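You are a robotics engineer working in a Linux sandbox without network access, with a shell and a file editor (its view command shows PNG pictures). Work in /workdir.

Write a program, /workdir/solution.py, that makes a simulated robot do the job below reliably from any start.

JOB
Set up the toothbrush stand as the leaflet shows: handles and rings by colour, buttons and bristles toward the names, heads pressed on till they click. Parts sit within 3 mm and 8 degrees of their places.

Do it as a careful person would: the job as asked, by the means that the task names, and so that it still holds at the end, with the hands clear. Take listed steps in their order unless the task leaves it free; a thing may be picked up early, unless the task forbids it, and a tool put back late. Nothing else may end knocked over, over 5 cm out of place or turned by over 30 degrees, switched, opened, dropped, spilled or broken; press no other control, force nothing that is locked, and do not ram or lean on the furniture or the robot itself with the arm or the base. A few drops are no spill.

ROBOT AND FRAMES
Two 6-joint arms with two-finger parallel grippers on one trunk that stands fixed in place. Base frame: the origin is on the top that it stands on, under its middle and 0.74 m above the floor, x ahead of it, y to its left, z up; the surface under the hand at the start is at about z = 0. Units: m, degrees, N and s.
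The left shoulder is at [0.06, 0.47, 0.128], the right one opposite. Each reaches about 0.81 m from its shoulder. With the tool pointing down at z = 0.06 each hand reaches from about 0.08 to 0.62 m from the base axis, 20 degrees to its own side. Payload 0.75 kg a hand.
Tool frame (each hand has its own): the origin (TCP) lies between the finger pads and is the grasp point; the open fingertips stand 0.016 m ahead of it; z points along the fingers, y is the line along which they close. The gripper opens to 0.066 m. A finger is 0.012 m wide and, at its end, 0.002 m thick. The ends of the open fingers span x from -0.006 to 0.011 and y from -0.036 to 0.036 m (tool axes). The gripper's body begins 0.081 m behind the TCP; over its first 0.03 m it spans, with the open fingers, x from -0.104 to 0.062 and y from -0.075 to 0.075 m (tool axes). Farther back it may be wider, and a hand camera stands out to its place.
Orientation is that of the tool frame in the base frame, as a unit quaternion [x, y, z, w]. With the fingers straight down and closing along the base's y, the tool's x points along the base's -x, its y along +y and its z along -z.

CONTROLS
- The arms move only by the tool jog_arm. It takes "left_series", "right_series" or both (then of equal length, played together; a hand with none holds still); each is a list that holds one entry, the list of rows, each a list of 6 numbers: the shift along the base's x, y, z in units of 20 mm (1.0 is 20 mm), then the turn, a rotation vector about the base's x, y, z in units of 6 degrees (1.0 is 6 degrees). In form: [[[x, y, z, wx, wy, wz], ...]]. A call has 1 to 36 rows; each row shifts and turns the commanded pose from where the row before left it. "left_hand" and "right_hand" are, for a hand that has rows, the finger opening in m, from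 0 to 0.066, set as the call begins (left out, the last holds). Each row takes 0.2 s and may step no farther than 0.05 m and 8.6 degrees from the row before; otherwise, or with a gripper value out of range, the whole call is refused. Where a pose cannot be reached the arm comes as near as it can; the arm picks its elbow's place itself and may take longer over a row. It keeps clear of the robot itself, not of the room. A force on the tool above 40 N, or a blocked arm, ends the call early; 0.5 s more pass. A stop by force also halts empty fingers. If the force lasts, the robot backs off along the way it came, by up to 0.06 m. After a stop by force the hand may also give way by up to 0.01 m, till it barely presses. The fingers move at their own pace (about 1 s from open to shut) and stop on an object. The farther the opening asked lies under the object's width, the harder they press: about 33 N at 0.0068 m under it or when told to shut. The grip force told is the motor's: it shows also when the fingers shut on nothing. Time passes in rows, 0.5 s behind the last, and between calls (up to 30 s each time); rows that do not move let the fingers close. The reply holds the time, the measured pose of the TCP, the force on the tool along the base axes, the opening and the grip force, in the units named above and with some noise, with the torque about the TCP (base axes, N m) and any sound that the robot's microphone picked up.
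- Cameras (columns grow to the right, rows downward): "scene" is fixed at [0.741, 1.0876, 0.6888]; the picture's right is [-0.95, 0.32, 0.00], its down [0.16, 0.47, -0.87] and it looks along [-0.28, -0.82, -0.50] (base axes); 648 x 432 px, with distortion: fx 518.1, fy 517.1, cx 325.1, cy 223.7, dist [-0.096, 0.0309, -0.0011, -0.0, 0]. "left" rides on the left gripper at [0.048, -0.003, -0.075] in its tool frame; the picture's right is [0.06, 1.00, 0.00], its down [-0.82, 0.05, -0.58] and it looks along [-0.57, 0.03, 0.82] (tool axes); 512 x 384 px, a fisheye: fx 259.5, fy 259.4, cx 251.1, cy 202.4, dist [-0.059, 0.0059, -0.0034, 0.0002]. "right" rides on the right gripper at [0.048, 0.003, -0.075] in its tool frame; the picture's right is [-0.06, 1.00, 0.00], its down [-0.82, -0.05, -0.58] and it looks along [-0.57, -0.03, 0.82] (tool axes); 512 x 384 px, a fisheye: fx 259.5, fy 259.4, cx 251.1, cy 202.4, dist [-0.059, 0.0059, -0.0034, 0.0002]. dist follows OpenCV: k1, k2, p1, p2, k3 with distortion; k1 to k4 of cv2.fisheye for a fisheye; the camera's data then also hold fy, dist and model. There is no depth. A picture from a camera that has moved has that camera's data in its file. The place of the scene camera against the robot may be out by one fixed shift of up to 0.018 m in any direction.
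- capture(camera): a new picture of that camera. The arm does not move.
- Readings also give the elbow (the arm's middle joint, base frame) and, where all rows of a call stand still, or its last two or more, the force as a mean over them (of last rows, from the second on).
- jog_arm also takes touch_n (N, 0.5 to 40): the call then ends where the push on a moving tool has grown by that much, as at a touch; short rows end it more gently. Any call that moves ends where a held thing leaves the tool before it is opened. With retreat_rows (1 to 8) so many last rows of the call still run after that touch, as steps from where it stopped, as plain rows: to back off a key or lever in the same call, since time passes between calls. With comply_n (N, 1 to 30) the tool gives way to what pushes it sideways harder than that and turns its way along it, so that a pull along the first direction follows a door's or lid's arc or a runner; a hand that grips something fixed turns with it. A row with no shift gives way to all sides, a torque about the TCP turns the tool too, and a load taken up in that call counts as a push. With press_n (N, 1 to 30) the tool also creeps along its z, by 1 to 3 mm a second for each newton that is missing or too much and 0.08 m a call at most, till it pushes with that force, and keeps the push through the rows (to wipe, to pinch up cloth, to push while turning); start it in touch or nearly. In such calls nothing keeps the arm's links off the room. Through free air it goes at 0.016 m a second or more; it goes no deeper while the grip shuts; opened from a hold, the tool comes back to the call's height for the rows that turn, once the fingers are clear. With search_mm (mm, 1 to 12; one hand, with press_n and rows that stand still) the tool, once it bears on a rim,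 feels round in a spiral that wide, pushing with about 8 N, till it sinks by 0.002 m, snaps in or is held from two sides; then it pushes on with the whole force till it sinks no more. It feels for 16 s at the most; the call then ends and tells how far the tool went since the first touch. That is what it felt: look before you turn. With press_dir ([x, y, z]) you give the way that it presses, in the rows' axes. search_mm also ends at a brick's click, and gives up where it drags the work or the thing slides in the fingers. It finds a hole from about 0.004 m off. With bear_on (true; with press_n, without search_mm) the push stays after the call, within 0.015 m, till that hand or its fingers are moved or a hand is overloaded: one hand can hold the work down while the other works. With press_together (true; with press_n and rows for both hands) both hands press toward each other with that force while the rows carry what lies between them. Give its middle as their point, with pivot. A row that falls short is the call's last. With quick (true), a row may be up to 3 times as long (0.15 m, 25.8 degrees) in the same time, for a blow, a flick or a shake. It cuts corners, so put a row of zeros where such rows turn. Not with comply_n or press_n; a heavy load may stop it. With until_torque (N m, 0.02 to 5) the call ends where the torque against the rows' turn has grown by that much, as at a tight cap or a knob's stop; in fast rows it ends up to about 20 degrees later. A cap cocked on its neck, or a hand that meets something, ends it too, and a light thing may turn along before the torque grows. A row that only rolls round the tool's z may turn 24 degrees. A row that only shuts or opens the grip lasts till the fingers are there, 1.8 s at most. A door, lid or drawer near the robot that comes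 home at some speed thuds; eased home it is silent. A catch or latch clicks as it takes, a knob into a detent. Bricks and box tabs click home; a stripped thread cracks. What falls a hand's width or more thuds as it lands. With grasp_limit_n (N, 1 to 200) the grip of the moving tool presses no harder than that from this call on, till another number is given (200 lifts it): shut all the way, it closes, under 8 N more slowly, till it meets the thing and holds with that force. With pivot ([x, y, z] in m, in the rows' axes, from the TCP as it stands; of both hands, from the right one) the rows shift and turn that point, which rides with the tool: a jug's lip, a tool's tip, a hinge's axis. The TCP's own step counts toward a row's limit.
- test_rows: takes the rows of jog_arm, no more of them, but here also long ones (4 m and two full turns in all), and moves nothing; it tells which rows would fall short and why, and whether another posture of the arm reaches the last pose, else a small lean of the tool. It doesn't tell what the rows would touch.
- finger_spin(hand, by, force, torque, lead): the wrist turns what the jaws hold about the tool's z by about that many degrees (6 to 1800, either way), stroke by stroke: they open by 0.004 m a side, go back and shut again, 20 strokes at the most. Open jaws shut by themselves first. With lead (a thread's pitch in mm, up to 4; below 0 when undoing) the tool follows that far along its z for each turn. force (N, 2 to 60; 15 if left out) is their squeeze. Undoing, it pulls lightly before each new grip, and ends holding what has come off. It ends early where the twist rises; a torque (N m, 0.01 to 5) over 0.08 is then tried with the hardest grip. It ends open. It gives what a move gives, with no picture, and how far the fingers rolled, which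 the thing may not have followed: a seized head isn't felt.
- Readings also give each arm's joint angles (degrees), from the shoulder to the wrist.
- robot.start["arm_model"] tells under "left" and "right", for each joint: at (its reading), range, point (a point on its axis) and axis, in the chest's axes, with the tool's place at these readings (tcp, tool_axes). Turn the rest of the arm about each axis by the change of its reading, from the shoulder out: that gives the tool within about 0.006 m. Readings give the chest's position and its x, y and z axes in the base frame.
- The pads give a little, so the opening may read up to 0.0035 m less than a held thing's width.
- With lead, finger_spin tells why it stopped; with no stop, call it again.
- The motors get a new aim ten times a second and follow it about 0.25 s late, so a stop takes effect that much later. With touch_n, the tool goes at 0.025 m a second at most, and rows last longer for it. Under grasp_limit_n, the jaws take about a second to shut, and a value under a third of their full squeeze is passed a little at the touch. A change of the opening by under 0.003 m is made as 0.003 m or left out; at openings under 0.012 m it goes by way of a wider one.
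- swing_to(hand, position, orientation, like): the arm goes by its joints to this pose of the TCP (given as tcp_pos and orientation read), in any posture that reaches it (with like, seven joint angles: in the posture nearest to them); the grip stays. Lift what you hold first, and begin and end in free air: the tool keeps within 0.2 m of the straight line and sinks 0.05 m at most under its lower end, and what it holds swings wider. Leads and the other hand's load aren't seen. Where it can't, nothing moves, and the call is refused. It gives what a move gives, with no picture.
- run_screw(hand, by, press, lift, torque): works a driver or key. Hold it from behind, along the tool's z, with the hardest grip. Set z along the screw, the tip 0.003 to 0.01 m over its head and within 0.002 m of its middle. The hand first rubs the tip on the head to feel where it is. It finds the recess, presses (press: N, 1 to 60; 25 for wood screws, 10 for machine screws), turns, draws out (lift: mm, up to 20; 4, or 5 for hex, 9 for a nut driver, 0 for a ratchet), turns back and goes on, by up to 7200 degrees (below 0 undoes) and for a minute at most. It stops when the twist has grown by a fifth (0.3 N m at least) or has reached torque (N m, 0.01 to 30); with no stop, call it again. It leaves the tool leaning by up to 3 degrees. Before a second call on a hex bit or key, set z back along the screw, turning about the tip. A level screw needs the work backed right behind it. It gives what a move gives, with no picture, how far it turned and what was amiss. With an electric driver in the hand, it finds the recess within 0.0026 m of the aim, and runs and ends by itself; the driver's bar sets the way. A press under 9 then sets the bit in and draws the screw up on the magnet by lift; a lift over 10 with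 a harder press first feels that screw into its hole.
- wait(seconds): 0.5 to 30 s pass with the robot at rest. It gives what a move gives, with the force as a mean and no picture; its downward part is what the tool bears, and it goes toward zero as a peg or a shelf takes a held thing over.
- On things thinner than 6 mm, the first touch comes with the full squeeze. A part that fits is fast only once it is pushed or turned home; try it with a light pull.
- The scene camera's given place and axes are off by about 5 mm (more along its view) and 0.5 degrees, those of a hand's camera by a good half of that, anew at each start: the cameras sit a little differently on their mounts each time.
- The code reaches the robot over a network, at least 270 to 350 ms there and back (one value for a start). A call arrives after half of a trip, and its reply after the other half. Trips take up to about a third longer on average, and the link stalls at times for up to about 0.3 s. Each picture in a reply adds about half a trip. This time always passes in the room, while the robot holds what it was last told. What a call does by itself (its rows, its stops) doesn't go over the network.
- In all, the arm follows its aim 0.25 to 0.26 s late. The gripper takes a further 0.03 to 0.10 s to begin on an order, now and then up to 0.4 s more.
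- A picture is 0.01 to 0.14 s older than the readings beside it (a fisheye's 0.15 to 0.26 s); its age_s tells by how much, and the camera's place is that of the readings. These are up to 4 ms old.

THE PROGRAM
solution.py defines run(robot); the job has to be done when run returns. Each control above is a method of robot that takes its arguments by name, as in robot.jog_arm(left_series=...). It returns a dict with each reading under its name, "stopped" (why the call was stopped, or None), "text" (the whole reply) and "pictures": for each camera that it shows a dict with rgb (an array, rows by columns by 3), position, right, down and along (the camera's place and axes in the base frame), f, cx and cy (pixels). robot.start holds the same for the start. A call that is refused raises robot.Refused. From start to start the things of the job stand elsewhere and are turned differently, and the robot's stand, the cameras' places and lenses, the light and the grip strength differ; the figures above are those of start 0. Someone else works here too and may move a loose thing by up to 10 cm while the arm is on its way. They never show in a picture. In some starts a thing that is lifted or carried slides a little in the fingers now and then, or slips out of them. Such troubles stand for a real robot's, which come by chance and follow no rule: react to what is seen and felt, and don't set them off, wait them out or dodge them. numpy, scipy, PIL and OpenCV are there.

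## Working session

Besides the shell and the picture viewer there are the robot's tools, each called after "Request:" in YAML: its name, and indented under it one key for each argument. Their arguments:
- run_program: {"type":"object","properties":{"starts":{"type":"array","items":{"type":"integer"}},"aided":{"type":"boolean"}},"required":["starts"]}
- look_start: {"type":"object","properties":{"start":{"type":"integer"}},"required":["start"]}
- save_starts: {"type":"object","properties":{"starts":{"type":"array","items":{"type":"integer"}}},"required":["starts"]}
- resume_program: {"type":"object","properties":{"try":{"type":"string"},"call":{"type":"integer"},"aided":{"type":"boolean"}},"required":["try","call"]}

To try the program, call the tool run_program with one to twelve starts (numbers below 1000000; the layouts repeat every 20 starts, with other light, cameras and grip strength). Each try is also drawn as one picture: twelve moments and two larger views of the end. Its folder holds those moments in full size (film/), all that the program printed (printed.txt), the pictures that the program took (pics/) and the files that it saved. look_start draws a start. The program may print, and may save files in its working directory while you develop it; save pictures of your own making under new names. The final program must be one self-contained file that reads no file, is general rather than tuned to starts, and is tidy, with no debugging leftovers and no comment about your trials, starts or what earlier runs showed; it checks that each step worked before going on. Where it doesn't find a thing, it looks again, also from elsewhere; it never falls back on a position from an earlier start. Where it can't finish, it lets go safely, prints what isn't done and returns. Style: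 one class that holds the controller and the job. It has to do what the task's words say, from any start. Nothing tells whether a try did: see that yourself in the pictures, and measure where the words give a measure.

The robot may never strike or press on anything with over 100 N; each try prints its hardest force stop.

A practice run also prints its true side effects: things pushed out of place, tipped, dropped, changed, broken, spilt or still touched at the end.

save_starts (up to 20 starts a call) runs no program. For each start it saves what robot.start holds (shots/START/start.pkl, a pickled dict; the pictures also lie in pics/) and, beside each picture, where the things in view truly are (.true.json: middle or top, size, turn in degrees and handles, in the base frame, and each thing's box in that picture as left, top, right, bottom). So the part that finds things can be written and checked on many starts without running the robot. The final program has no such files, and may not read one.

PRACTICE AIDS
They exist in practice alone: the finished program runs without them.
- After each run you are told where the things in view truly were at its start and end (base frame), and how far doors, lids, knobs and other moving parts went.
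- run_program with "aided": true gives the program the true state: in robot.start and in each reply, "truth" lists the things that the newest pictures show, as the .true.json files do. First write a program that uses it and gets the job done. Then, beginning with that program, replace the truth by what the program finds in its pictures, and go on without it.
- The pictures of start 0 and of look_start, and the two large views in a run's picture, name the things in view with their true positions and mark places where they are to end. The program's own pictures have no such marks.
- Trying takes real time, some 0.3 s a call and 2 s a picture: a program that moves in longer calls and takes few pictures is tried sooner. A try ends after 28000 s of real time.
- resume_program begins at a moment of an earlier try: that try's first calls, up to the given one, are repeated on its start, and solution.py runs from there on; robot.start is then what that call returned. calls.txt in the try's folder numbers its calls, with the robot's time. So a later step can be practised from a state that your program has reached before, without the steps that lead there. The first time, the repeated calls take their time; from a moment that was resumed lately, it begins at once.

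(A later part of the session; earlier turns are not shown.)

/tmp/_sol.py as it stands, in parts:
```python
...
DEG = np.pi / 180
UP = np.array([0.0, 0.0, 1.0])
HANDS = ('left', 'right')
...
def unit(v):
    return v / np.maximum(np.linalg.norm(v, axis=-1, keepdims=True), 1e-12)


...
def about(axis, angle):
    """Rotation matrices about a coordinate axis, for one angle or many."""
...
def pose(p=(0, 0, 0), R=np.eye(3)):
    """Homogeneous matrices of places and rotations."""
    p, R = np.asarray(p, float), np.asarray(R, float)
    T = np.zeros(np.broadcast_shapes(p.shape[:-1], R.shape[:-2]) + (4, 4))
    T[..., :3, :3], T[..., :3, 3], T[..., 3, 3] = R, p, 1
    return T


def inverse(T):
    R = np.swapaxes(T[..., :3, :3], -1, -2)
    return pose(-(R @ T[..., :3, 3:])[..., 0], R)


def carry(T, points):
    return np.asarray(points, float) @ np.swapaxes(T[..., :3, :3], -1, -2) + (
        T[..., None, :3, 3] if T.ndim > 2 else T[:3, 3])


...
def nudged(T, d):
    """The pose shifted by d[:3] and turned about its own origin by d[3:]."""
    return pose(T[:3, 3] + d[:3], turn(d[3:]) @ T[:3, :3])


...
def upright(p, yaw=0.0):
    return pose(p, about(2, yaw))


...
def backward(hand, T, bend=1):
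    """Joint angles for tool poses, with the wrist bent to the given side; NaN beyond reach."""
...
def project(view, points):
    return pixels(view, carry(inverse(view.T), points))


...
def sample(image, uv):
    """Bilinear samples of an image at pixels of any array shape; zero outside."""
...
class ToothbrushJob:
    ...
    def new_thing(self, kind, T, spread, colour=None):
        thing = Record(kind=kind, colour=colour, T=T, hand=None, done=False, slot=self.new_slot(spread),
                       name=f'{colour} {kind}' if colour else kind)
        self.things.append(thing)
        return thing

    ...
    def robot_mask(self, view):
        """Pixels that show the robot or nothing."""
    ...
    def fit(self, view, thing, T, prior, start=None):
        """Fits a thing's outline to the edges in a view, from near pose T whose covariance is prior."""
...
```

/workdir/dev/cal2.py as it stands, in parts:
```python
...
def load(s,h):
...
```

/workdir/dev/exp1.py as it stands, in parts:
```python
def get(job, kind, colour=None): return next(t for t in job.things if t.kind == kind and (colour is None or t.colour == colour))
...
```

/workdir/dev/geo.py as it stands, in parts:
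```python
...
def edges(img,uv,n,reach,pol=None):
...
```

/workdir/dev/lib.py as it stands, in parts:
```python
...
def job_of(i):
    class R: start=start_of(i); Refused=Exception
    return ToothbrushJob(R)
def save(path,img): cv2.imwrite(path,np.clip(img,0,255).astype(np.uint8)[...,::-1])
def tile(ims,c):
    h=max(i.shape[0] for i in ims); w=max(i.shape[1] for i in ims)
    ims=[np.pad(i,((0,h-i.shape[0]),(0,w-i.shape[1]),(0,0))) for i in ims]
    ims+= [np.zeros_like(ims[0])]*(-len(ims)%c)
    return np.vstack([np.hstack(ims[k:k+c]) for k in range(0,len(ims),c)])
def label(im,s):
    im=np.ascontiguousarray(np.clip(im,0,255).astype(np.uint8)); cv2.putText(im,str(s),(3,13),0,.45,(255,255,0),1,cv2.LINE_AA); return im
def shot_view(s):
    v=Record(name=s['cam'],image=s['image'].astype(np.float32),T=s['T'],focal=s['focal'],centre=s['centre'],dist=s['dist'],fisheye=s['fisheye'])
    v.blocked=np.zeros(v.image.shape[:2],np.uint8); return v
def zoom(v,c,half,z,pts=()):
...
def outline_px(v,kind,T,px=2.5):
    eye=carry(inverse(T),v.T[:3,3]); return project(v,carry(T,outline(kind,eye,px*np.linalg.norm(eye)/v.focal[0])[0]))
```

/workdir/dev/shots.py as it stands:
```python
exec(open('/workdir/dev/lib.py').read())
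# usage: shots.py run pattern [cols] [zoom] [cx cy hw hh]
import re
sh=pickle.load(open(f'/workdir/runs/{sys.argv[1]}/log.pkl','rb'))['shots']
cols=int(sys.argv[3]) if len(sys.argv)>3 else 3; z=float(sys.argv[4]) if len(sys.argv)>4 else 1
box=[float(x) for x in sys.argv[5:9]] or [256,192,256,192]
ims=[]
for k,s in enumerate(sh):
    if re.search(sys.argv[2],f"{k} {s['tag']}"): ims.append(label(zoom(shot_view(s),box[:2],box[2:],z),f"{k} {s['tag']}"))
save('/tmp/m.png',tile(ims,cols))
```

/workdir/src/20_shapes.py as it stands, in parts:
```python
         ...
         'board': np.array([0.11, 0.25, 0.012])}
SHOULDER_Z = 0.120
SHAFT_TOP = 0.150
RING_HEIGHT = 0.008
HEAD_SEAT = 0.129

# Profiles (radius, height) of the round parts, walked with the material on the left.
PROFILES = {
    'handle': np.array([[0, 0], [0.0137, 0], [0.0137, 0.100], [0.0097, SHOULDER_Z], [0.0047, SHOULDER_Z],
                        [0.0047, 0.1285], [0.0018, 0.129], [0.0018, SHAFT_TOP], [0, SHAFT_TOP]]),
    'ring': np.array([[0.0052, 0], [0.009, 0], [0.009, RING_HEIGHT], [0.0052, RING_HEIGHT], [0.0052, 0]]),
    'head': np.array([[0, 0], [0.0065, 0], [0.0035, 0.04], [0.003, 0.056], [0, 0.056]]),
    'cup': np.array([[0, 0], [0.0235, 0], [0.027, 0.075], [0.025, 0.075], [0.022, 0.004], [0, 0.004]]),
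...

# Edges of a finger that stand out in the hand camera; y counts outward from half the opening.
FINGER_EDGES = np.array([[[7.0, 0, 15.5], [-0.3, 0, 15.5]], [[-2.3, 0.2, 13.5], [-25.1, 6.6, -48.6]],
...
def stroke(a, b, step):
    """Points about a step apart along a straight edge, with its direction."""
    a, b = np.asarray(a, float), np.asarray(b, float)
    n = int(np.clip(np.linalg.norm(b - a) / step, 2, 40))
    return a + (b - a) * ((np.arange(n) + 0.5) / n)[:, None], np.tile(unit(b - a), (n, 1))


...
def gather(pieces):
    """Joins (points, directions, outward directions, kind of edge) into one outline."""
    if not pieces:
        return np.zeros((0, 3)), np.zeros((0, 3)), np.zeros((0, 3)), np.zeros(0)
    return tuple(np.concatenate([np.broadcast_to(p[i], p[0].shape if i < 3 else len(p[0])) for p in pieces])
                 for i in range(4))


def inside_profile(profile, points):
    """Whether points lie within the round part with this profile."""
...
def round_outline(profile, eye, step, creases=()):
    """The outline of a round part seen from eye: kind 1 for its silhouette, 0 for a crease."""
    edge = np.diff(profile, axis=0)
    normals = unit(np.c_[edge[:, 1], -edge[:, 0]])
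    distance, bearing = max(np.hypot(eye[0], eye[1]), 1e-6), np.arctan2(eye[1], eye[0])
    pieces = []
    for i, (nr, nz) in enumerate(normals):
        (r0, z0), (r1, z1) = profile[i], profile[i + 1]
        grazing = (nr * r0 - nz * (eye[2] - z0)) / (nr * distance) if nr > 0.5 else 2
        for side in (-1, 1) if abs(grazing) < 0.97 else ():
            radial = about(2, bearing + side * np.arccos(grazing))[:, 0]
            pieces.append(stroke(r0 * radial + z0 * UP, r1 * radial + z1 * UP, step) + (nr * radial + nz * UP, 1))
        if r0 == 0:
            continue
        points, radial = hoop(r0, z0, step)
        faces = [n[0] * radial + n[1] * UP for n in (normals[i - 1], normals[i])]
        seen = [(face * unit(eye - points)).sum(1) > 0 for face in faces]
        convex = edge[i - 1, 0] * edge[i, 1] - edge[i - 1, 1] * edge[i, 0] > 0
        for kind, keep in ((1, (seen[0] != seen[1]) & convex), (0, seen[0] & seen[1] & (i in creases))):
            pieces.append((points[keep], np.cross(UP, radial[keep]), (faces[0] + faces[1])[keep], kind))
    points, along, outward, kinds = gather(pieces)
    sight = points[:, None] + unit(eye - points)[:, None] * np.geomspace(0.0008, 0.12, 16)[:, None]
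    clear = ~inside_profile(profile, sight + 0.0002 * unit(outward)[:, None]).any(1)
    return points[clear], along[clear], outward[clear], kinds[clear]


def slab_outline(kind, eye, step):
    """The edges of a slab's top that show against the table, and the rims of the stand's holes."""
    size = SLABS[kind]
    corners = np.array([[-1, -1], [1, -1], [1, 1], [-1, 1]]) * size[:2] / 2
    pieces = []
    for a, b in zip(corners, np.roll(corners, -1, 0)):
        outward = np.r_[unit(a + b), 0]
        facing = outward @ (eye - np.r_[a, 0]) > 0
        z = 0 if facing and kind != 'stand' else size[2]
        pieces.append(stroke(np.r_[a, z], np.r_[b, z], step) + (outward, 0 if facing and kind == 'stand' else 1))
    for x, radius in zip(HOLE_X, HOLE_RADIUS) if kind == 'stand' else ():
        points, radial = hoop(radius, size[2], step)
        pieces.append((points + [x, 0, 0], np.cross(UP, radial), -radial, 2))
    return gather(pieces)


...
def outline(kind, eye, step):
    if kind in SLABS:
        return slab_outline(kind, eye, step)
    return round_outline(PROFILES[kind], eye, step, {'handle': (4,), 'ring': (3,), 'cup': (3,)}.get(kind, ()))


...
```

View /tmp/m.png

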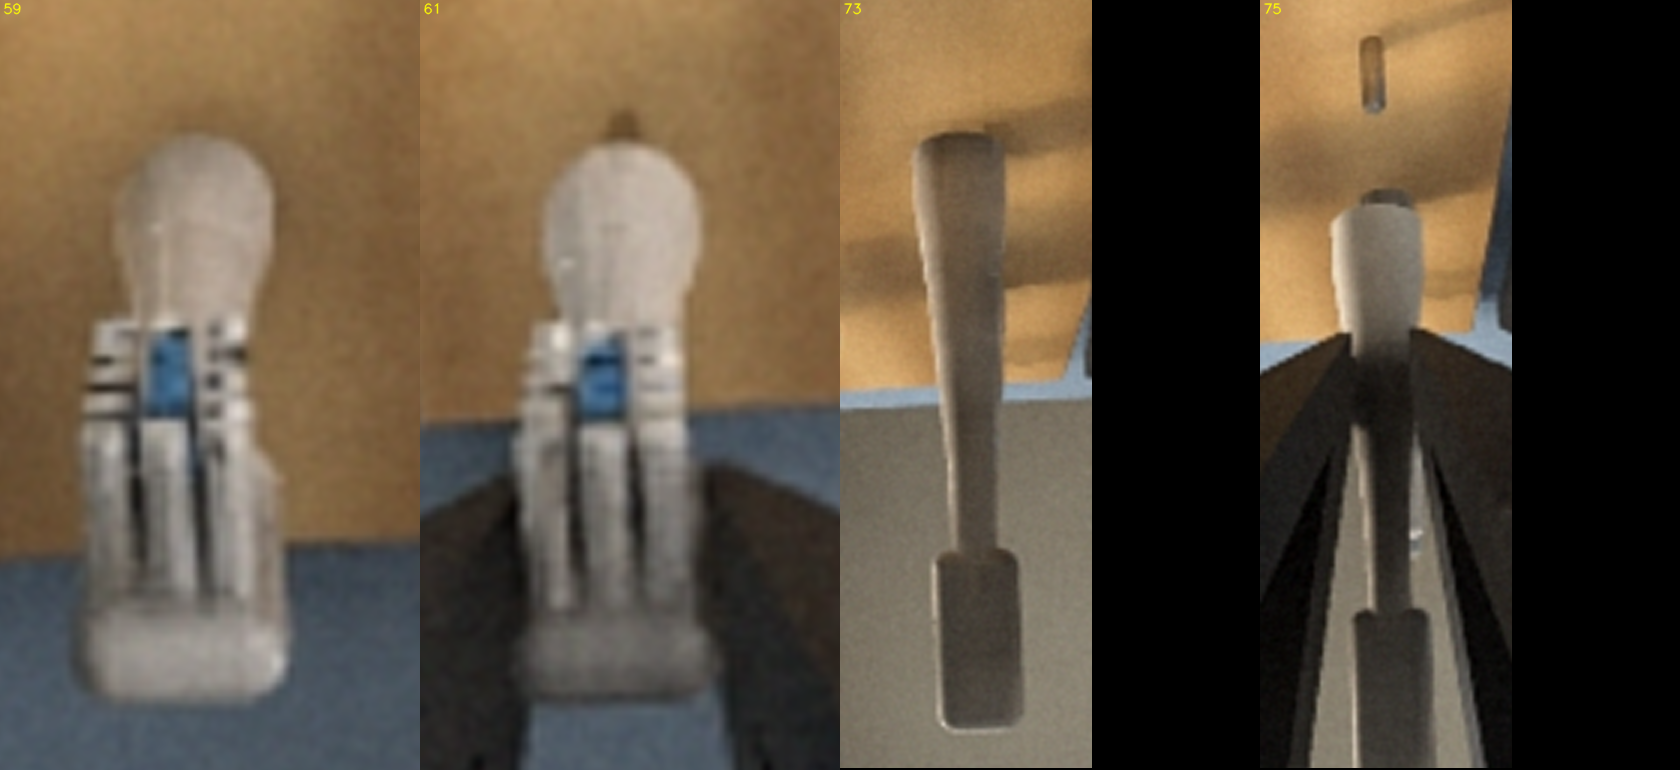

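```bash
cd /workdir && sed -n '/^fingers/,$p' runs/010_start31/trace.txt | cut -c1-170 | awk '/^fingers/{c++} c>=2' | grep -v "lift 0.0[12]\|lower" | head -90; python3 dev/shots.py 010_start31 '(at|shut|lifted|hover) .*(ring|head)' 10 1.5 250 150 60 110
```

```text
fingers True [ 0.0041  0.002  -0.003   0.0077 -0.0027 -0.0006]
   see stand right 183 0.98 [ 9.3 22.7  9.8  2.6 -3.6  0.4] 10
   see stand right 126 0.72 [ 1.   0.4 -1.9  0.3 -0.7 -0.4] 9
   see stand right 167 0.87 [ 0.  -0.4  0.3 -0.7 -0.5 -0.2] 20
right [-2.5334  0.0147  0.0803  3.4124  3.7188 -1.7836] [ 0.0042  0.0019 -0.0029  0.0073 -0.0047 -0.0008]
chosen yellow ring (np.int64(240), 0, np.float64(0.0063921861371326084))
114 down miss [-1.1 -1.  -0.7  0.2  0.2  0.1] F [0.1, 1.2, 3.1] w 0.032 0.0
115 settled miss [-0.3  0.1  0.  -0.1  0.2 -0. ] F [-3.5, -5.4, 0.3] w 0.032 0.1
117 shut miss [ 0.2  0.4 -0.  -0.2  0.3 -0.1] F [-3.2, -6.6, 0.2] w 0.0157 32.1
[([0.301, -0.205, 0.004], 169.0, 0, [0.0, 0.008])]
119 lift 0.005 miss [ 0.1  0.6  1.1 -0.2 -0.4  0.3] F [3.9, 3.7, -2.8] w 0.0157 31.8
122 lift 0.04 miss [ 0.4  0.7  0.9 -0.1 -0.2 -0.4] F [-2.1, -0.6, -3.0] w 0.0157 32.1
[([0.301, -0.205, 0.045], 169.0, 0, [0.041, 0.049])] [ 0.2995 -0.2036  0.0413]
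   see stand right 120 0.91 [ 0.3  0.6  0.1  0.  -0.1 -0. ] 2
   see yellow handle right 83 0.64 [-0.2  0.8 -0.1  1.2 -1.1 -0. ] 8
   see stand right 123 0.95 [-0.1 -0.1  0.2 -0.1 -0.  -0. ] 2
   see stand right 117 0.96 [ 0.  -0.   0.1 -0.   0.   0. ] 1
138 hover miss [-0.6  0.9  0.9  0.3 -0.2 -0. ] F [0.3, 9.8, 0.6] w 0.0157 32.4
   see stand right 116 0.99 [-0.1 -0.1 -0.  -0.   0.  -0. ] 1
[([0.165, -0.064, 0.169], -157.0, 0, [0.165, 0.173])] [ 0.1639 -0.0571  0.1651] [ 0.1642 -0.0584  0.13  ]
   see stand right 102 1.0 [-0.2  0.  -0.1 -0.   0.  -0. ] 1
[([0.167, -0.063, 0.162], -158.0, 3, [0.157, 0.166])] [ 0.1662 -0.0561  0.1578]
   TEXT 143 ['heard: thud']
143 opened   F [0.7, 2.6, 3.8] w 0.0317 0.0
144 up   F [-1.1, -4.9, -2.7] w 0.0317 0.1
   see stand right 158 0.94 [ 0.1  0.2  0.1 -0.  -0.   0. ] 1
   see yellow handle right 85 0.7 [ 0.1  0.2 -0.  -0.3 -0.1 -0. ] 5
[([0.173, -0.118, 0.014], 163.0, 180, [0.01, 0.018])] [ 0.1642 -0.0584  0.13  ]
chosen pink ring (np.int64(90), 30, np.float64(0.006669583145704122))
152 down miss [ 0.6  0.2  0.5 -0.1 -0.2 -0.2] F [0.3, 1.9, 3.4] w 0.0317 0.1
154 settled miss [ 0.2  0.2  0.   0.  -0.  -0.3] F [1.3, -4.6, 1.4] w 0.0319 0.4
156 shut miss [ 1.7 -1.4 -0.1 -0.2  0.  -0.9] F [-0.7, -5.8, 0.5] w 0.0167 32.2
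[([0.177, -0.227, 0.004], -54.0, 0, [0.0, 0.008])]
158 lift 0.005 miss [ 0.3 -0.3 -1.3  0.2  0.2 -0.2] F [0.8, 0.4, -5.4] w 0.0167 32.2
161 lift 0.04 miss [-2.8  0.3 -2.3  0.1  0.8  0.6] F [-0.5, 0.0, -5.9] w 0.0167 32.2
[([0.172, -0.225, 0.042], -53.0, 1, [0.037, 0.046])] [ 0.1694 -0.2214  0.038 ]
   see stand right 78 0.86 [ 2.9 -0.9 -0.2 -0.1 -0.5 -0.4] 16
   see pink handle right 45 0.36 [-0.4  0.4 -0.  -0.8  0.2  0. ] False
   see stand right 78 0.89 [ 0.8 -0.3 -0.1 -0.1 -0.2 -0.1] 5
   see stand right 77 1.0 [ 0.3 -0.1 -0.  -0.  -0.  -0.1] 1
173 hover miss [-0.   0.3 -0.4 -0.1  0.3 -0.3] F [1.2, 5.6, -1.5] w 0.0167 31.8
   see stand right 73 1.0 [ 0.2 -0.1  0.  -0.  -0.  -0.1] 1
[([0.175, -0.006, 0.168], -6.0, 0, [0.164, 0.172])] [ 0.1725 -0.0011  0.1639] [ 0.1723 -0.0014  0.13  ]
   see stand right 63 0.97 [ 0.2 -0.1  0.1 -0.  -0.1 -0.1] 2
[([0.175, -0.006, 0.156], -6.0, 1, [0.152, 0.16])] [ 0.1727 -0.0017  0.1519]
   see stand right 58 0.94 [ 0.2 -0.1  0.1 -0.  -0.  -0. ] 1
[([0.175, -0.006, 0.145], -6.0, 0, [0.141, 0.15])] [ 0.1719 -0.0015  0.1416]
   see stand right 48 1.0 [ 0.3 -0.3 -0.1 -0.  -0.1 -0.1] 3
[([0.175, -0.006, 0.133], -6.0, 0, [0.129, 0.137])] [ 0.1729 -0.0013  0.1292]
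   TEXT 186 ['heard: thud']
186 opened   F [-1.4, 0.3, 1.5] w 0.0319 0.0
187 up   F [0.3, 1.1, -3.0] w 0.0319 0.0
   see stand right 79 0.92 [ 0.7 -0.3 -0.1 -0.1 -0.2 -0.1] 3
   see pink handle right 50 0.38 [ 0.   0.1 -0.  -0.1 -0.2  0. ] False
[([0.242, -0.031, 0.004], 20.0, 0, [0.0, 0.008])] [ 0.1723 -0.0014  0.13  ]
chosen head (90, 0, np.float64(0.04458347264625434))
194 down miss [ 0.1  0.6 -0.9  0.3 -0.1  0.1] F [0.3, 0.6, 2.0] w 0.0358 0.0
199 settled miss [ 0.9  0.1 -0.5 -0.1 -0.2 -0.4] F [5.1, 3.1, 0.0] w 0.0358 0.1
201 shut miss [ 0.6 -0.1 -0.3 -0.  -0.2 -0.4] F [5.6, 3.5, 0.8] w 0.0 25.2
[([0.238, -0.333, 0.052], -89.0, 0, [0.012, 0.092])]
203 lift 0.005 miss [-0.5 -0.7  0.  -0.  -0.2 -0. ] F [-0.3, 0.9, -3.9] w 0.0 25.1
206 lift 0.04 miss [-0.6  0.1  0.5  0.1 -0.1  0.3] F [-0.3, 0.5, -3.5] w 0.0 24.9
[([0.238, -0.333, 0.052], -89.0, 0, [0.012, 0.092])] [ 0.2394 -0.3328  0.0528]
   see stand right 195 0.85 [-2.4 -0.9 -0.1 -0.1  0.3  0.1] 8
   see yellow handle right 89 0.85 [-0.4 -0.4 -0.1 -0.6  0.2  0. ] 15
   see stand right 192 0.87 [-0.2 -0.1  0.2 -0.  -0.   0. ] 2
   see stand right 195 0.86 [-0.4 -0.3 -0.1 -0.   0.   0. ] 3
222 hover miss [-0.2 -0.7 -0.7 -0.4  0.1  0.1] F [1.1, 3.0, 0.0] w 0.0 25.5
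   see stand right 193 0.86 [-0.3 -0.1 -0.  -0.   0.  -0. ] 2
[([0.178, -0.333, 0.052], -90.0, 0, [0.012, 0.092])] [ 0.163  -0.0589  0.1646] [ 0.1634 -0.0573  0.1389]
   see stand right 199 0.87 [-0.  -0.1  0.1 -0.  -0.   0. ] 2
[([0.178, -0.333, 0.052], -90.0, 0, [0.012, 0.092])] [ 0.1641 -0.0552  0.1566]
   see stand right 200 0.85 [-0.3 -0.2  0.1 -0.   0.   0. ] 2
[([0.178, -0.333, 0.052], -90.0, 0, [0.012, 0.092])] [ 0.1642 -0.0544  0.1416]
   see stand right 205 0.87 [-0.3  0.1 -0.1 -0.   0.   0. ] 2
[([0.178, -0.333, 0.052], -90.0, 0, [0.012, 0.092])] [ 0.1649 -0.0542  0.132 ]
   see stand right 209 0.87 [-0.2  0.  -0.  -0.  -0.   0. ] 1
[([0.178, -0.333, 0.052], -90.0, 0, [0.012, 0.092])] [ 0.1649 -0.0569  0.1115]
242 opened   F [-1.8, -6.4, -2.9] w 0.036 0.1
243 up   F [-1.3, -9.6, -4.9] w 0.036 0.1
   see stand right 194 0.86 [-0.6 -0.6 -0.1 -0.1  0.1  0. ] 2
[([0.178, -0.333, 0.052], -90.0, 0, [0.012, 0.092])] [ 0.1634 -0.0573  0.1389]
chosen head (np.int64(270), 45, np.float64(0.015016322517692257))
251 down miss [ 0.9  0.5  0.3  0.2 -0.2  0.5] F [0.9, 0.9, 3.4] w 0.036 0.1
253 settled miss [ 0.1 -0.   0.3 -0.  -0.1  0.1] F [4.0, 2.9, -2.9] w 0.036 0.0
255 shut miss [-0.3 -0.1 -0.1  0.  -0.2 -0.1] F [4.5, 2.0, -0.7] w 0.0 27.7
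[([0.175, -0.332, 0.052], -95.0, 5, [0.011, 0.093])]
257 lift 0.005 miss [ 0.   0.5 -0.7 -0.2  0.1 -0.5] F [-0.4, -1.4, -4.3] w 0.0 28.1
260 lift 0.04 miss [-0.6  0.6 -0.7 -0.1 -0.1 -0.5] F [-0.6, -0.1, -4.7] w 0.0 28.4
[([0.177, -0.333, 0.052], -93.0, 1, [0.012, 0.092])] [ 0.1804 -0.3317  0.0522]
```

View /tmp/m.png

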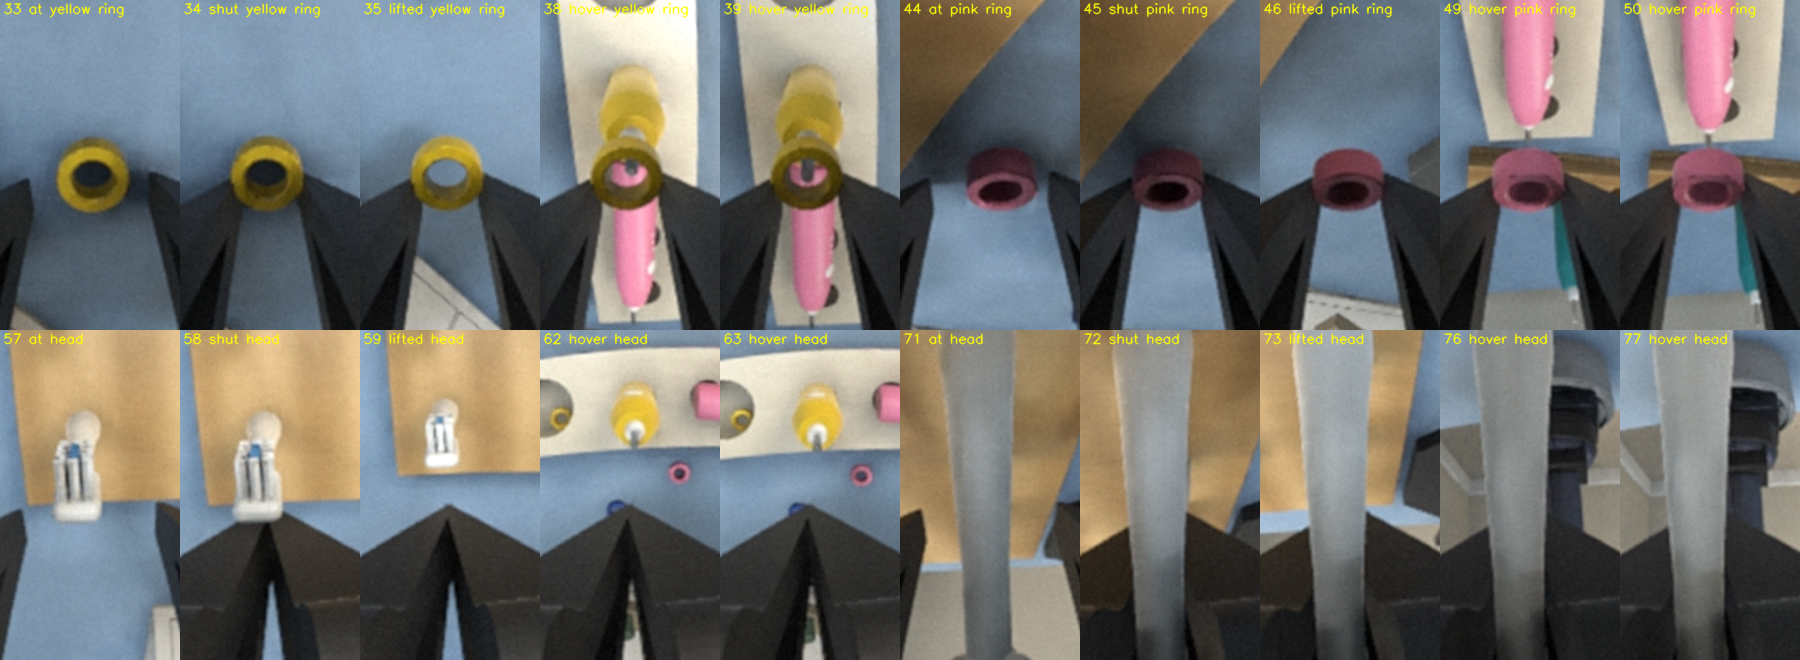

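```bash
cd /workdir && cat >> dev/lib.py <<'E'
def rect(v,T,half,z0,z1,res,grid=.005,facing=None):
    eye=carry(inverse(T),v.T[:3,3]); b=np.arctan2(eye[1],eye[0]) if facing is None else facing; side=np.array([-np.sin(b),np.cos(b),0])
    u=np.arange(-half,half,res); z=np.arange(z1,z0,-res)
    im=sample(v.image,project(v,carry(T,u[None,:,None]*side+z[:,None,None]*UP))); im=np.ascontiguousarray(np.clip(im*255/np.percentile(im,99.5),0,255).astype(np.uint8))
    for k in np.arange(np.ceil(z0/grid),z1/grid):
        r=int(round((z1-k*grid)/res)); im[min(r,len(im)-1),::4]=(255,0,0)
        if k%2==0: cv2.putText(im,'%d'%round(k*grid*1e3),(0,r),0,.4,(255,255,0))
    for k in np.arange(-2,3): 
        c=int(round((half+k*grid)/res))
        if 0<=c<im.shape[1]: im[::4,c]=(255,0,0)
    return im
def shots(run): return pickle.load(open(f'/workdir/runs/{run}/log.pkl','rb'))['shots']
E
cat > /tmp/a.py <<'E'
exec(open('/workdir/dev/lib.py').read())
sh=shots('010_start8'); ims=[]
for k in (71,72,73):
    v=shot_view(sh[k]); T=upright([.1790,-.3325,.012],-90*DEG); ims.append(label(rect(v,T,.014,-.005,.088,.0001),k))
# handles with rings, seen level
for k in (81,):
    v=shot_view(sh[k]); T=dict(sh[k]['things'])['pink handle']; ims.append(label(rect(v,T,.018,.07,.163,.0001),k))
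v=shot_view(sh[70]); c=[t for t in sh[70]['truth'] if 'head' in t['name']][0]; print(c)
T=pose(c['centre'],about(2,(-115+90)*DEG)@about(1,90*DEG))@pose([0,0,-.04]); 
print(T[:3,2])
for yaw in (-115,):
  T=pose(c['centre'],about(2,(yaw+90)*DEG)@about(0,90*DEG))@pose([0,0,-.04]); ims.append(rect(v,T,.02,-.005,.088,.0001))
save('/tmp/m.png',tile(ims,5))
E
python3 /tmp/a.py; python3 dev/shots.py 010_start8 '^(70|84|29|30|31|45|46|32) ' 3; cp /tmp/m.png /tmp/m2.png; python3 /tmp/a.py >/dev/null
```

```text
{'name': 'fresh brush head', 'centre': [0.057, -0.333, 0.052], 'size': [0.013, 0.018, 0.08], 'yaw': -90.0, 'tilt': 0, 'foot_top_z': [0.012, 0.092]}
[ 0.9063 -0.4226  0.    ]
```

View /tmp/m.png

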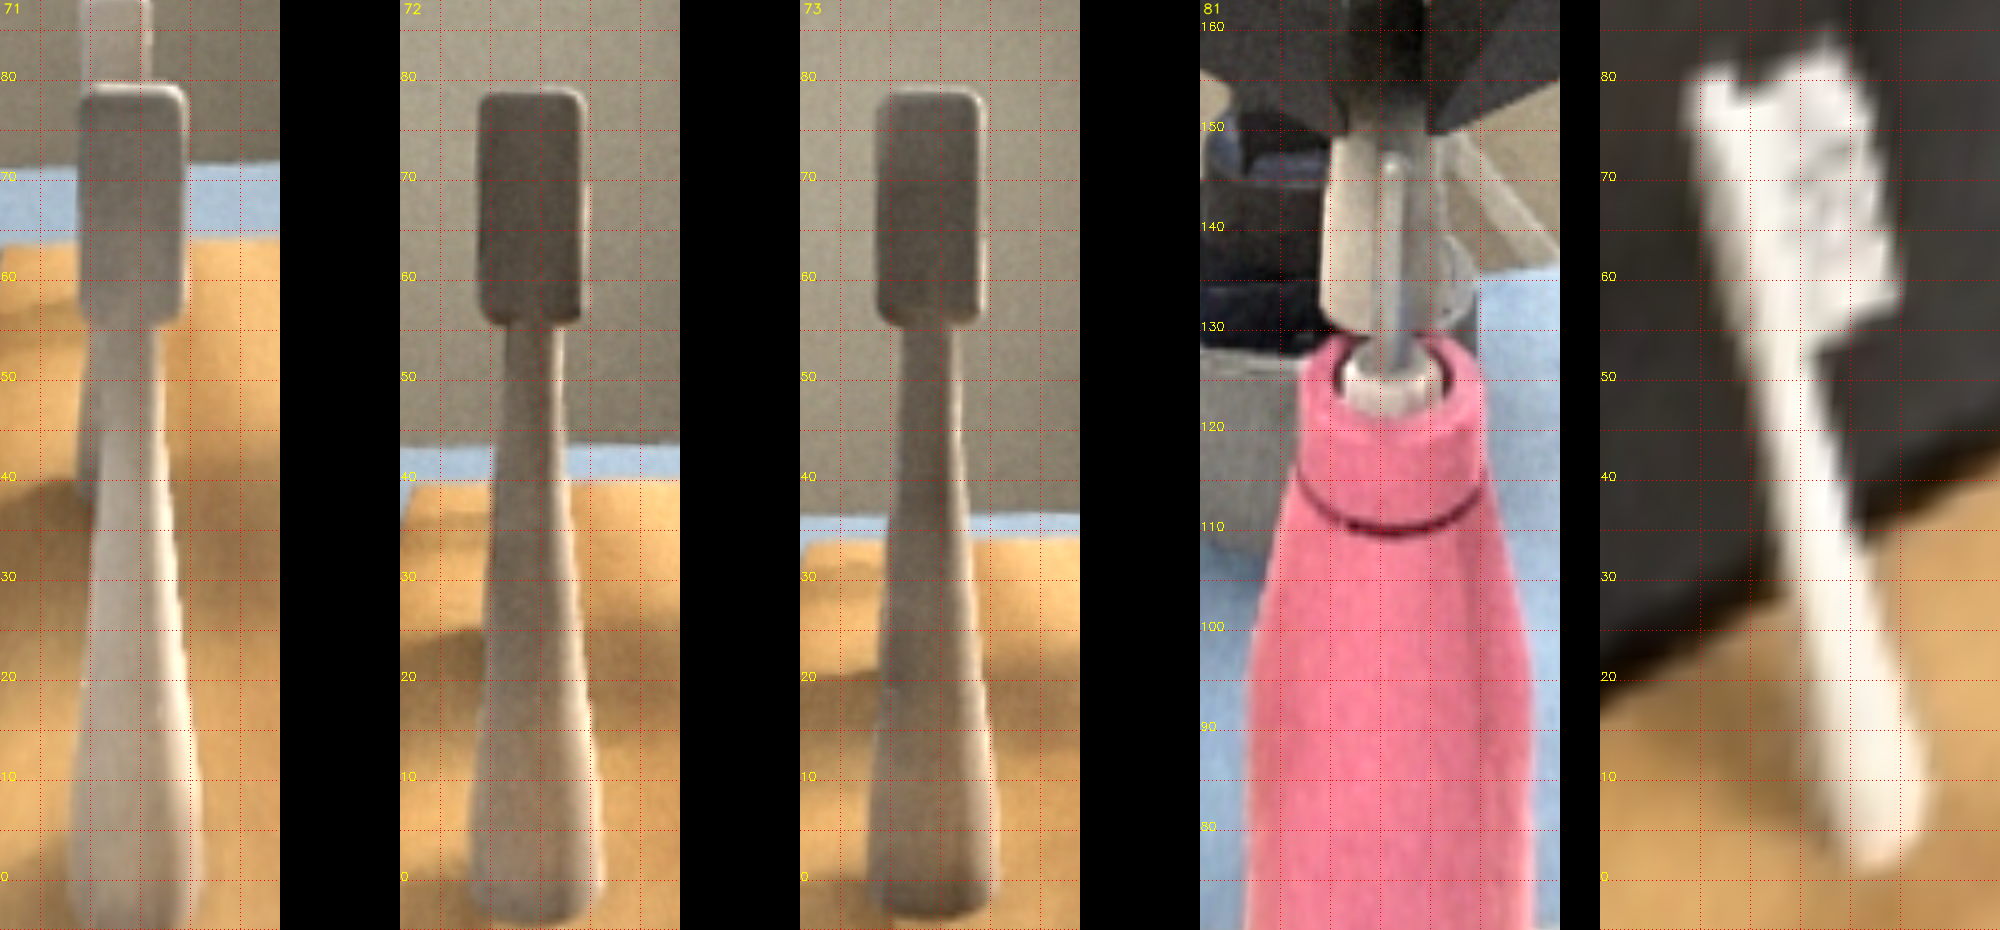

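```bash
cd /workdir && python3 - <<'E'
p='src/20_shapes.py'; s=open(p).read()
s=s.replace('''SHOULDER_Z = 0.120
SHAFT_TOP = 0.150
RING_HEIGHT = 0.008
HEAD_SEAT = 0.129
''','''SHOULDER_Z = 0.118
SHAFT_TOP = 0.148
RING_HEIGHT = 0.008
HEAD_SEAT = 0.126
''')
i=s.index("PROFILES = {"); j=s.index("# Edges of a finger")
s=s[:i]+'''PROFILES = {kind: np.array(profile) / 1000 for kind, profile in {
    'handle': [[0, 0], [13.8, 0], [13.8, 98], [9.7, 118], [4.6, 118], [4.6, 126], [1.75, 126], [1.75, 147.5], [0, 148]],
    'ring': [[5.8, 0], [9, 0], [9, 8], [5.8, 8], [5.8, 0]],
    'head': [[0, 0], [6.5, 0], [6.5, 6], [3.2, 42], [2.8, 56], [0, 56]],
    'cup': [[0, 0], [23.5, 0], [27, 75], [25, 75], [22, 4], [0, 4]]}.items()}
# The plate and the bristles of a head, as boxes with rounded edges: middle, half size, rounding.
BRUSH = [(np.array([0, 0, 68]) / 1000, np.array([5.5, 2.5, 12]) / 1000, 0.0015),
         (np.array([0, -6.5, 68]) / 1000, np.array([4.7, 5, 10.5]) / 1000, 0.0005)]

'''+s[j:]
i=s.index("    points, along, outward, kinds = gather(pieces)\n    sight"); j=s.index("def slab_outline")
s=s[:i]+'''    return pieces


def box_outline(middle, half, rounding, eye, step):
    """The silhouette of a box with rounded edges."""
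    core, pieces = half - rounding, []
    for i, j, k in ((0, 1, 2), (1, 2, 0), (2, 0, 1)):
        for sj, sk in ((-1, -1), (-1, 1), (1, -1), (1, 1)):
            along, out_j, out_k = np.eye(3)[[i, j, k]] * [[1], [sj], [sk]]
            centre = middle + core * (out_j + out_k)
            if ((eye - centre) @ out_j > 0) != ((eye - centre) @ out_k > 0):
                outward = unit(np.cross(along, eye - centre))
                outward *= np.sign(outward @ (out_j + out_k))
                centre = centre + rounding * outward
                pieces.append(stroke(centre - core * along, centre + core * along, step) + (outward, 1))
    return pieces


def inside_part(kind, points):
    inside = inside_profile(PROFILES[kind], points)
    for middle, half, rounding in BRUSH if kind == 'head' else ():
        inside |= np.linalg.norm(np.maximum(np.abs(points - middle) - half + rounding, 0), axis=-1) < rounding
    return inside


'''+s[j:]
s=s.replace('''    return round_outline(PROFILES[kind], eye, step, {'handle': (4,), 'ring': (3,), 'cup': (3,)}.get(kind, ()))
''','''    pieces = round_outline(PROFILES[kind], eye, step, {'handle': (4,), 'ring': (3,), 'cup': (3,)}.get(kind, ()))
    for box in BRUSH if kind == 'head' else ():
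        pieces += box_outline(*box, eye, step)
    points, along, outward, kinds = gather(pieces)
    sight = unit(eye - points)[:, None] * np.r_[-np.geomspace(0.0008, 0.03, 10), np.geomspace(0.0008, 0.12, 16)][:, None]
    blocked = inside_part(kind, (points + 0.0002 * unit(outward))[:, None] + sight)
    clear = ~blocked[:, 10:].any(1) & ~(blocked[:, :10].any(1) & (kind == 'head'))
    return points[clear], along[clear], outward[clear], kinds[clear]
''')
open(p,'w').write(s)
E
cat >> dev/lib.py <<'E'
def fake_job(s,things=()):
    """a job whose arm stands as in this shot, with exact camera"""
    job=job_of(8); v=shot_view(s); h=s['cam']
    if h!='scene':
        a=job.arms[h]; a.q=backward(h,s['tool']); a.opening=s['opening']; a.mount=inverse(s['tool'])@s['T']
        job.arms[HANDS[h=='left']].q=np.array([0,-35,95,0,90,0])*DEG
        v.blocked=job.robot_mask(v)
    else: v.given=s['T']
    return job,v
def kind_name(n): return n.split()[-1]
E
cat > /tmp/b.py <<'E'
exec(open('/workdir/dev/lib.py').read())
from scipy.optimize import least_squares
from scipy.spatial import cKDTree
def bundle(kind,items,setp,x0,sp,show=True):
    data=[]
    for s,T in items:
        job,v=fake_job(s)
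        for n,TT in s['things']:
            if n in('stand','block','board'): job.new_thing(n,TT,[.001]*6)
        th=job.new_thing(kind,T,[.001]*6); data.append([job,v,th,T,None,s['tag']])
    x=np.array(x0,float)
    for it in range(3):
        setp(x)
        for d in data:
            job,v,th,T=d[:4]; prior=np.diag(np.square([.002]*3+[.03,.03,.1]))
            F=[f for f in (job.fit(v,th,T,prior,st) for st in ([np.r_[a,b,0,0,0,0] for a in (-.002,0,.002) for b in (-.002,0,.002)] if it==0 else [None])) if f]
            f=max(F,key=lambda f:f.count); d[3]=nudged(T,f.nudge); d[4]=f
        def one(d,p):
            T=nudged(d[3],p*[1e-3,1e-3,1e-3,1e-2,1e-2,1e-2]); v=d[1]; eye=carry(inverse(T),v.T[:3,3])
            P,A,O,K=outline(kind,eye,1.2*np.linalg.norm(eye)/v.focal[0]); uv=project(v,carry(T,P)); t=unit(project(v,carry(T,P+1e-5*A))-uv)
            n=t[:,::-1]*[1,-1]; n*=np.sign((n*(project(v,carry(T,P+1e-5*O))-uv)).sum(1))[:,None]
            E=d[4].uv[d[4].good]; i=cKDTree(uv).query(E)[1]; return ((E-uv[i])*n[i]).sum(1)/.3
        def res(y):
            setp(y[:len(x)]); P=y[len(x):].reshape(-1,6)
            return np.concatenate([one(d,p) for d,p in zip(data,P)]+[P.ravel()/1.,(y[:len(x)]-x0)/sp])
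        y=np.r_[x,np.zeros(6*len(data))]
        for _ in range(3):
            r0=res(y); J=np.zeros((len(r0),len(y))); 
            for k in range(len(x)): e=np.zeros(len(y)); e[k]=.01; J[:,k]=np.clip((res(y+e)-r0)/.01,-30,30)
            for k in range(6):
                e=np.zeros(len(y)); e[len(x)+k::6]=.01; dr=np.clip((res(y+e)-r0)/.01,-30,30); o=0
                for m,d in enumerate(data): c=d[4].good.sum(); J[o:o+c,len(x)+6*m+k]=dr[o:o+c]; o+=c
                for m in range(len(data)): J[o+6*m+k,len(x)+6*m+k]=1
            w=1/(1+r0**2/4); y=y-np.linalg.solve(J.T@(J*w[:,None]),J.T@(w*r0))
        x=y[:len(x)]; setp(x)
        for d,p in zip(data,y[len(x):].reshape(-1,6)): d[3]=nudged(d[3],p*[1e-3,1e-3,1e-3,1e-2,1e-2,1e-2])
        print(kind,x.round(2),'res px',np.median(np.abs(r0))*.3*1.5,[int(d[4].support*100) for d in data])
    print('sd',np.sqrt(np.diag(np.linalg.inv(J.T@J)))[:len(x)].round(2))
    ims=[]
    for job,v,th,T,f,tag in data:
        uv=outline_px(v,kind,T); c=(uv.min(0)+uv.max(0))/2; z=min(6,480/(np.ptp(uv[:,1])+10),230/(np.ptp(uv[:,0])+10)); ims.append(label(zoom(v,c,(120/z,250/z if kind!='ring' else 120/z),z,[(uv,(255,0,0)),(f.uv[~f.good],(0,255,255))]),tag))
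    save(f'/tmp/{kind}.png',tile(ims[:24],8))
A=shots('010_start8');B=shots('010_start31');C=shots('009_start11')
def th(s,n): return dict(s['things'])[n]
if 'handle' in sys.argv:
    def setp(x): PROFILES['handle']=np.array([[0,0],[x[0],0],[x[1],x[2]],[x[3],x[4]],[x[5],x[4]],[x[6],x[7]],[x[8],x[7]],[x[8],x[9]],[x[10],148],[0,148]])/1000
    items=[(A[k],th(A[k],'yellow handle')) for k in (8,9,11,12,17,37)]+[(A[k],th(A[k],'pink handle')) for k in (19,20,22,23,28,50)]+[(C[k],th(C[k],'blue handle')) for k in (17,18,19,21)]+[(B[k],th(B[k],'pink handle')) for k in (18,19,21,22)]+[(B[k],th(B[k],'yellow handle')) for k in (7,8,11,16)]
    bundle('handle',items,setp,[13.8,13.8,98,9.7,118,4.6,4.6,126,1.75,147.3,1.2],np.array([.3,.3,2,1,2,.5,.5,2,.3,.3,.3]))
if 'ring' in sys.argv:
    def setp(x): PROFILES['ring']=np.array([[x[0],0],[9,0],[9,x[1]],[x[0],x[1]],[x[0],0]])/1000
    def tt(s,n):
        t=[t for t in s['truth'] if t['name'].startswith(n+' marker')][0]; return upright([*t['centre'][:2],t['foot_top_z'][0]])
    items=[(A[k],th(A[k],'yellow ring')) for k in (32,33,34,36,37)]+[(A[k],th(A[k],'pink ring')) for k in (45,46,47)]+[(A[k],tt(A[k],'pink')) for k in (49,50)]
    bundle('ring',items,setp,[5.8,8],np.array([.5,.5]))
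if 'head' in sys.argv:
    def setp(x):
        PROFILES['head']=np.array([[0,0],[x[0],0],[x[1],x[2]],[x[3],x[4]],[x[5],56],[0,56]])/1000
        BRUSH[0]=(np.array([0,x[6],(80+x[7])/2])/1000,np.array([x[8],x[9],(80-x[7])/2])/1000,x[10]/1000)
        BRUSH[1]=(np.array([0,-x[11]/2-1,(x[12]+x[13])/2])/1000,np.array([x[14],x[11]/2-1,(x[13]-x[12])/2])/1000,.0005)
    T1=upright([.1790,-.3325,.012],-90*DEG); T0=upright([.2390,-.333,.012],-90*DEG)
    def tt(s):
        t=min([t for t in s['truth'] if 'head' in t['name']],key=lambda t:np.linalg.norm(t['centre']-s['tool'][:3,3])); return upright([*t['centre'][:2],t['foot_top_z'][0]],t['yaw']*DEG)@pose([0,.002,0])
    items=[(A[k],T1) for k in (71,72,73)]+[(A[k],T0) for k in (57,58,59)]+[(A[k],tt(A[k])) for k in (61,62,75,76)]+[(B[k],tt(B[k])) for k in (55,56,57,59,69,70,71)]
    bundle('head',items,setp,[6.5,6.5,6,3.2,42,2.8,0,56,5.5,2.5,1.5,11.5,57.5,78.5,4.7],np.array([.3,.3,2,.5,3,.5,1,1,.5,.5,.5,.5,1,1,.5]))
E
python3 /tmp/b.py handle ring head
```

```text
handle [ 13.94  13.91  97.87   9.62 117.8    4.67   4.68 125.76   1.82 147.06   1.12] res px 0.2427158425627423 [90, 87, 87, 80, 77, 88, 85, 87, 92, 94, 80, 80, 86, 88, 80, 78, 84, 75, 87, 93, 83, 82, 81, 89]
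handle [ 14.01  13.97  97.65   9.57 117.74   4.73   4.73 125.68   1.87 146.89   1.07] res px 0.23327639155795055 [93, 87, 87, 84, 79, 90, 85, 91, 93, 94, 82, 82, 89, 87, 79, 88, 85, 81, 84, 93, 85, 85, 88, 88]
handle [ 14.08  14.01  97.43   9.53 117.68   4.75   4.78 125.67   1.91 146.79   1.13] res px 0.22557126200046318 [94, 93, 93, 92, 81, 90, 82, 85, 92, 96, 83, 85, 92, 89, 90, 89, 85, 81, 83, 92, 88, 86, 90, 89]
sd [0.02 0.02 0.1  0.02 0.05 0.01 0.01 0.05 0.01 0.03 0.03]
ring [5.83 7.96] res px 0.24083784503195477 [81, 88, 77, 86, 80, 83, 76, 82, 76, 82]
ring [5.87 7.94] res px 0.2279175602884993 [81, 85, 77, 85, 84, 86, 75, 81, 76, 84]
ring [5.89 7.92] res px 0.23209222207745323 [81, 86, 76, 88, 84, 85, 75, 81, 77, 86]
sd [0.01 0.03]
head [ 6.57  6.55  6.44  3.22 41.01  2.85 -0.04 56.13  5.46  2.68  1.63 11.37 57.59 78.44  4.72] res px 0.2518986075055004 [91, 83, 78, 64, 68, 69, 86, 68, 86, 98, 70, 53, 55, 58, 38, 35, 51]
head [ 6.58  6.61  6.36  3.27 40.32  2.82 -0.42 56.07  5.41  2.77  1.74 11.56 57.8  78.38  4.72] res px 0.24025652410587073 [89, 77, 80, 67, 65, 82, 85, 62, 77, 100, 72, 57, 53, 57, 43, 38, 51]
head [ 6.6   6.67  6.12  3.32 39.81  2.8  -1.01 55.94  5.38  2.82  1.7  11.88 57.91 78.53  4.72] res px 0.2569426812258383 [91, 80, 81, 66, 69, 81, 84, 69, 85, 100, 72, 51, 47, 56, 44, 37, 51]
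sd [0.03 0.02 0.19 0.04 0.44 0.02 0.12 0.04 0.01 0.05 0.02 0.12 0.1  0.02 0.01]
```

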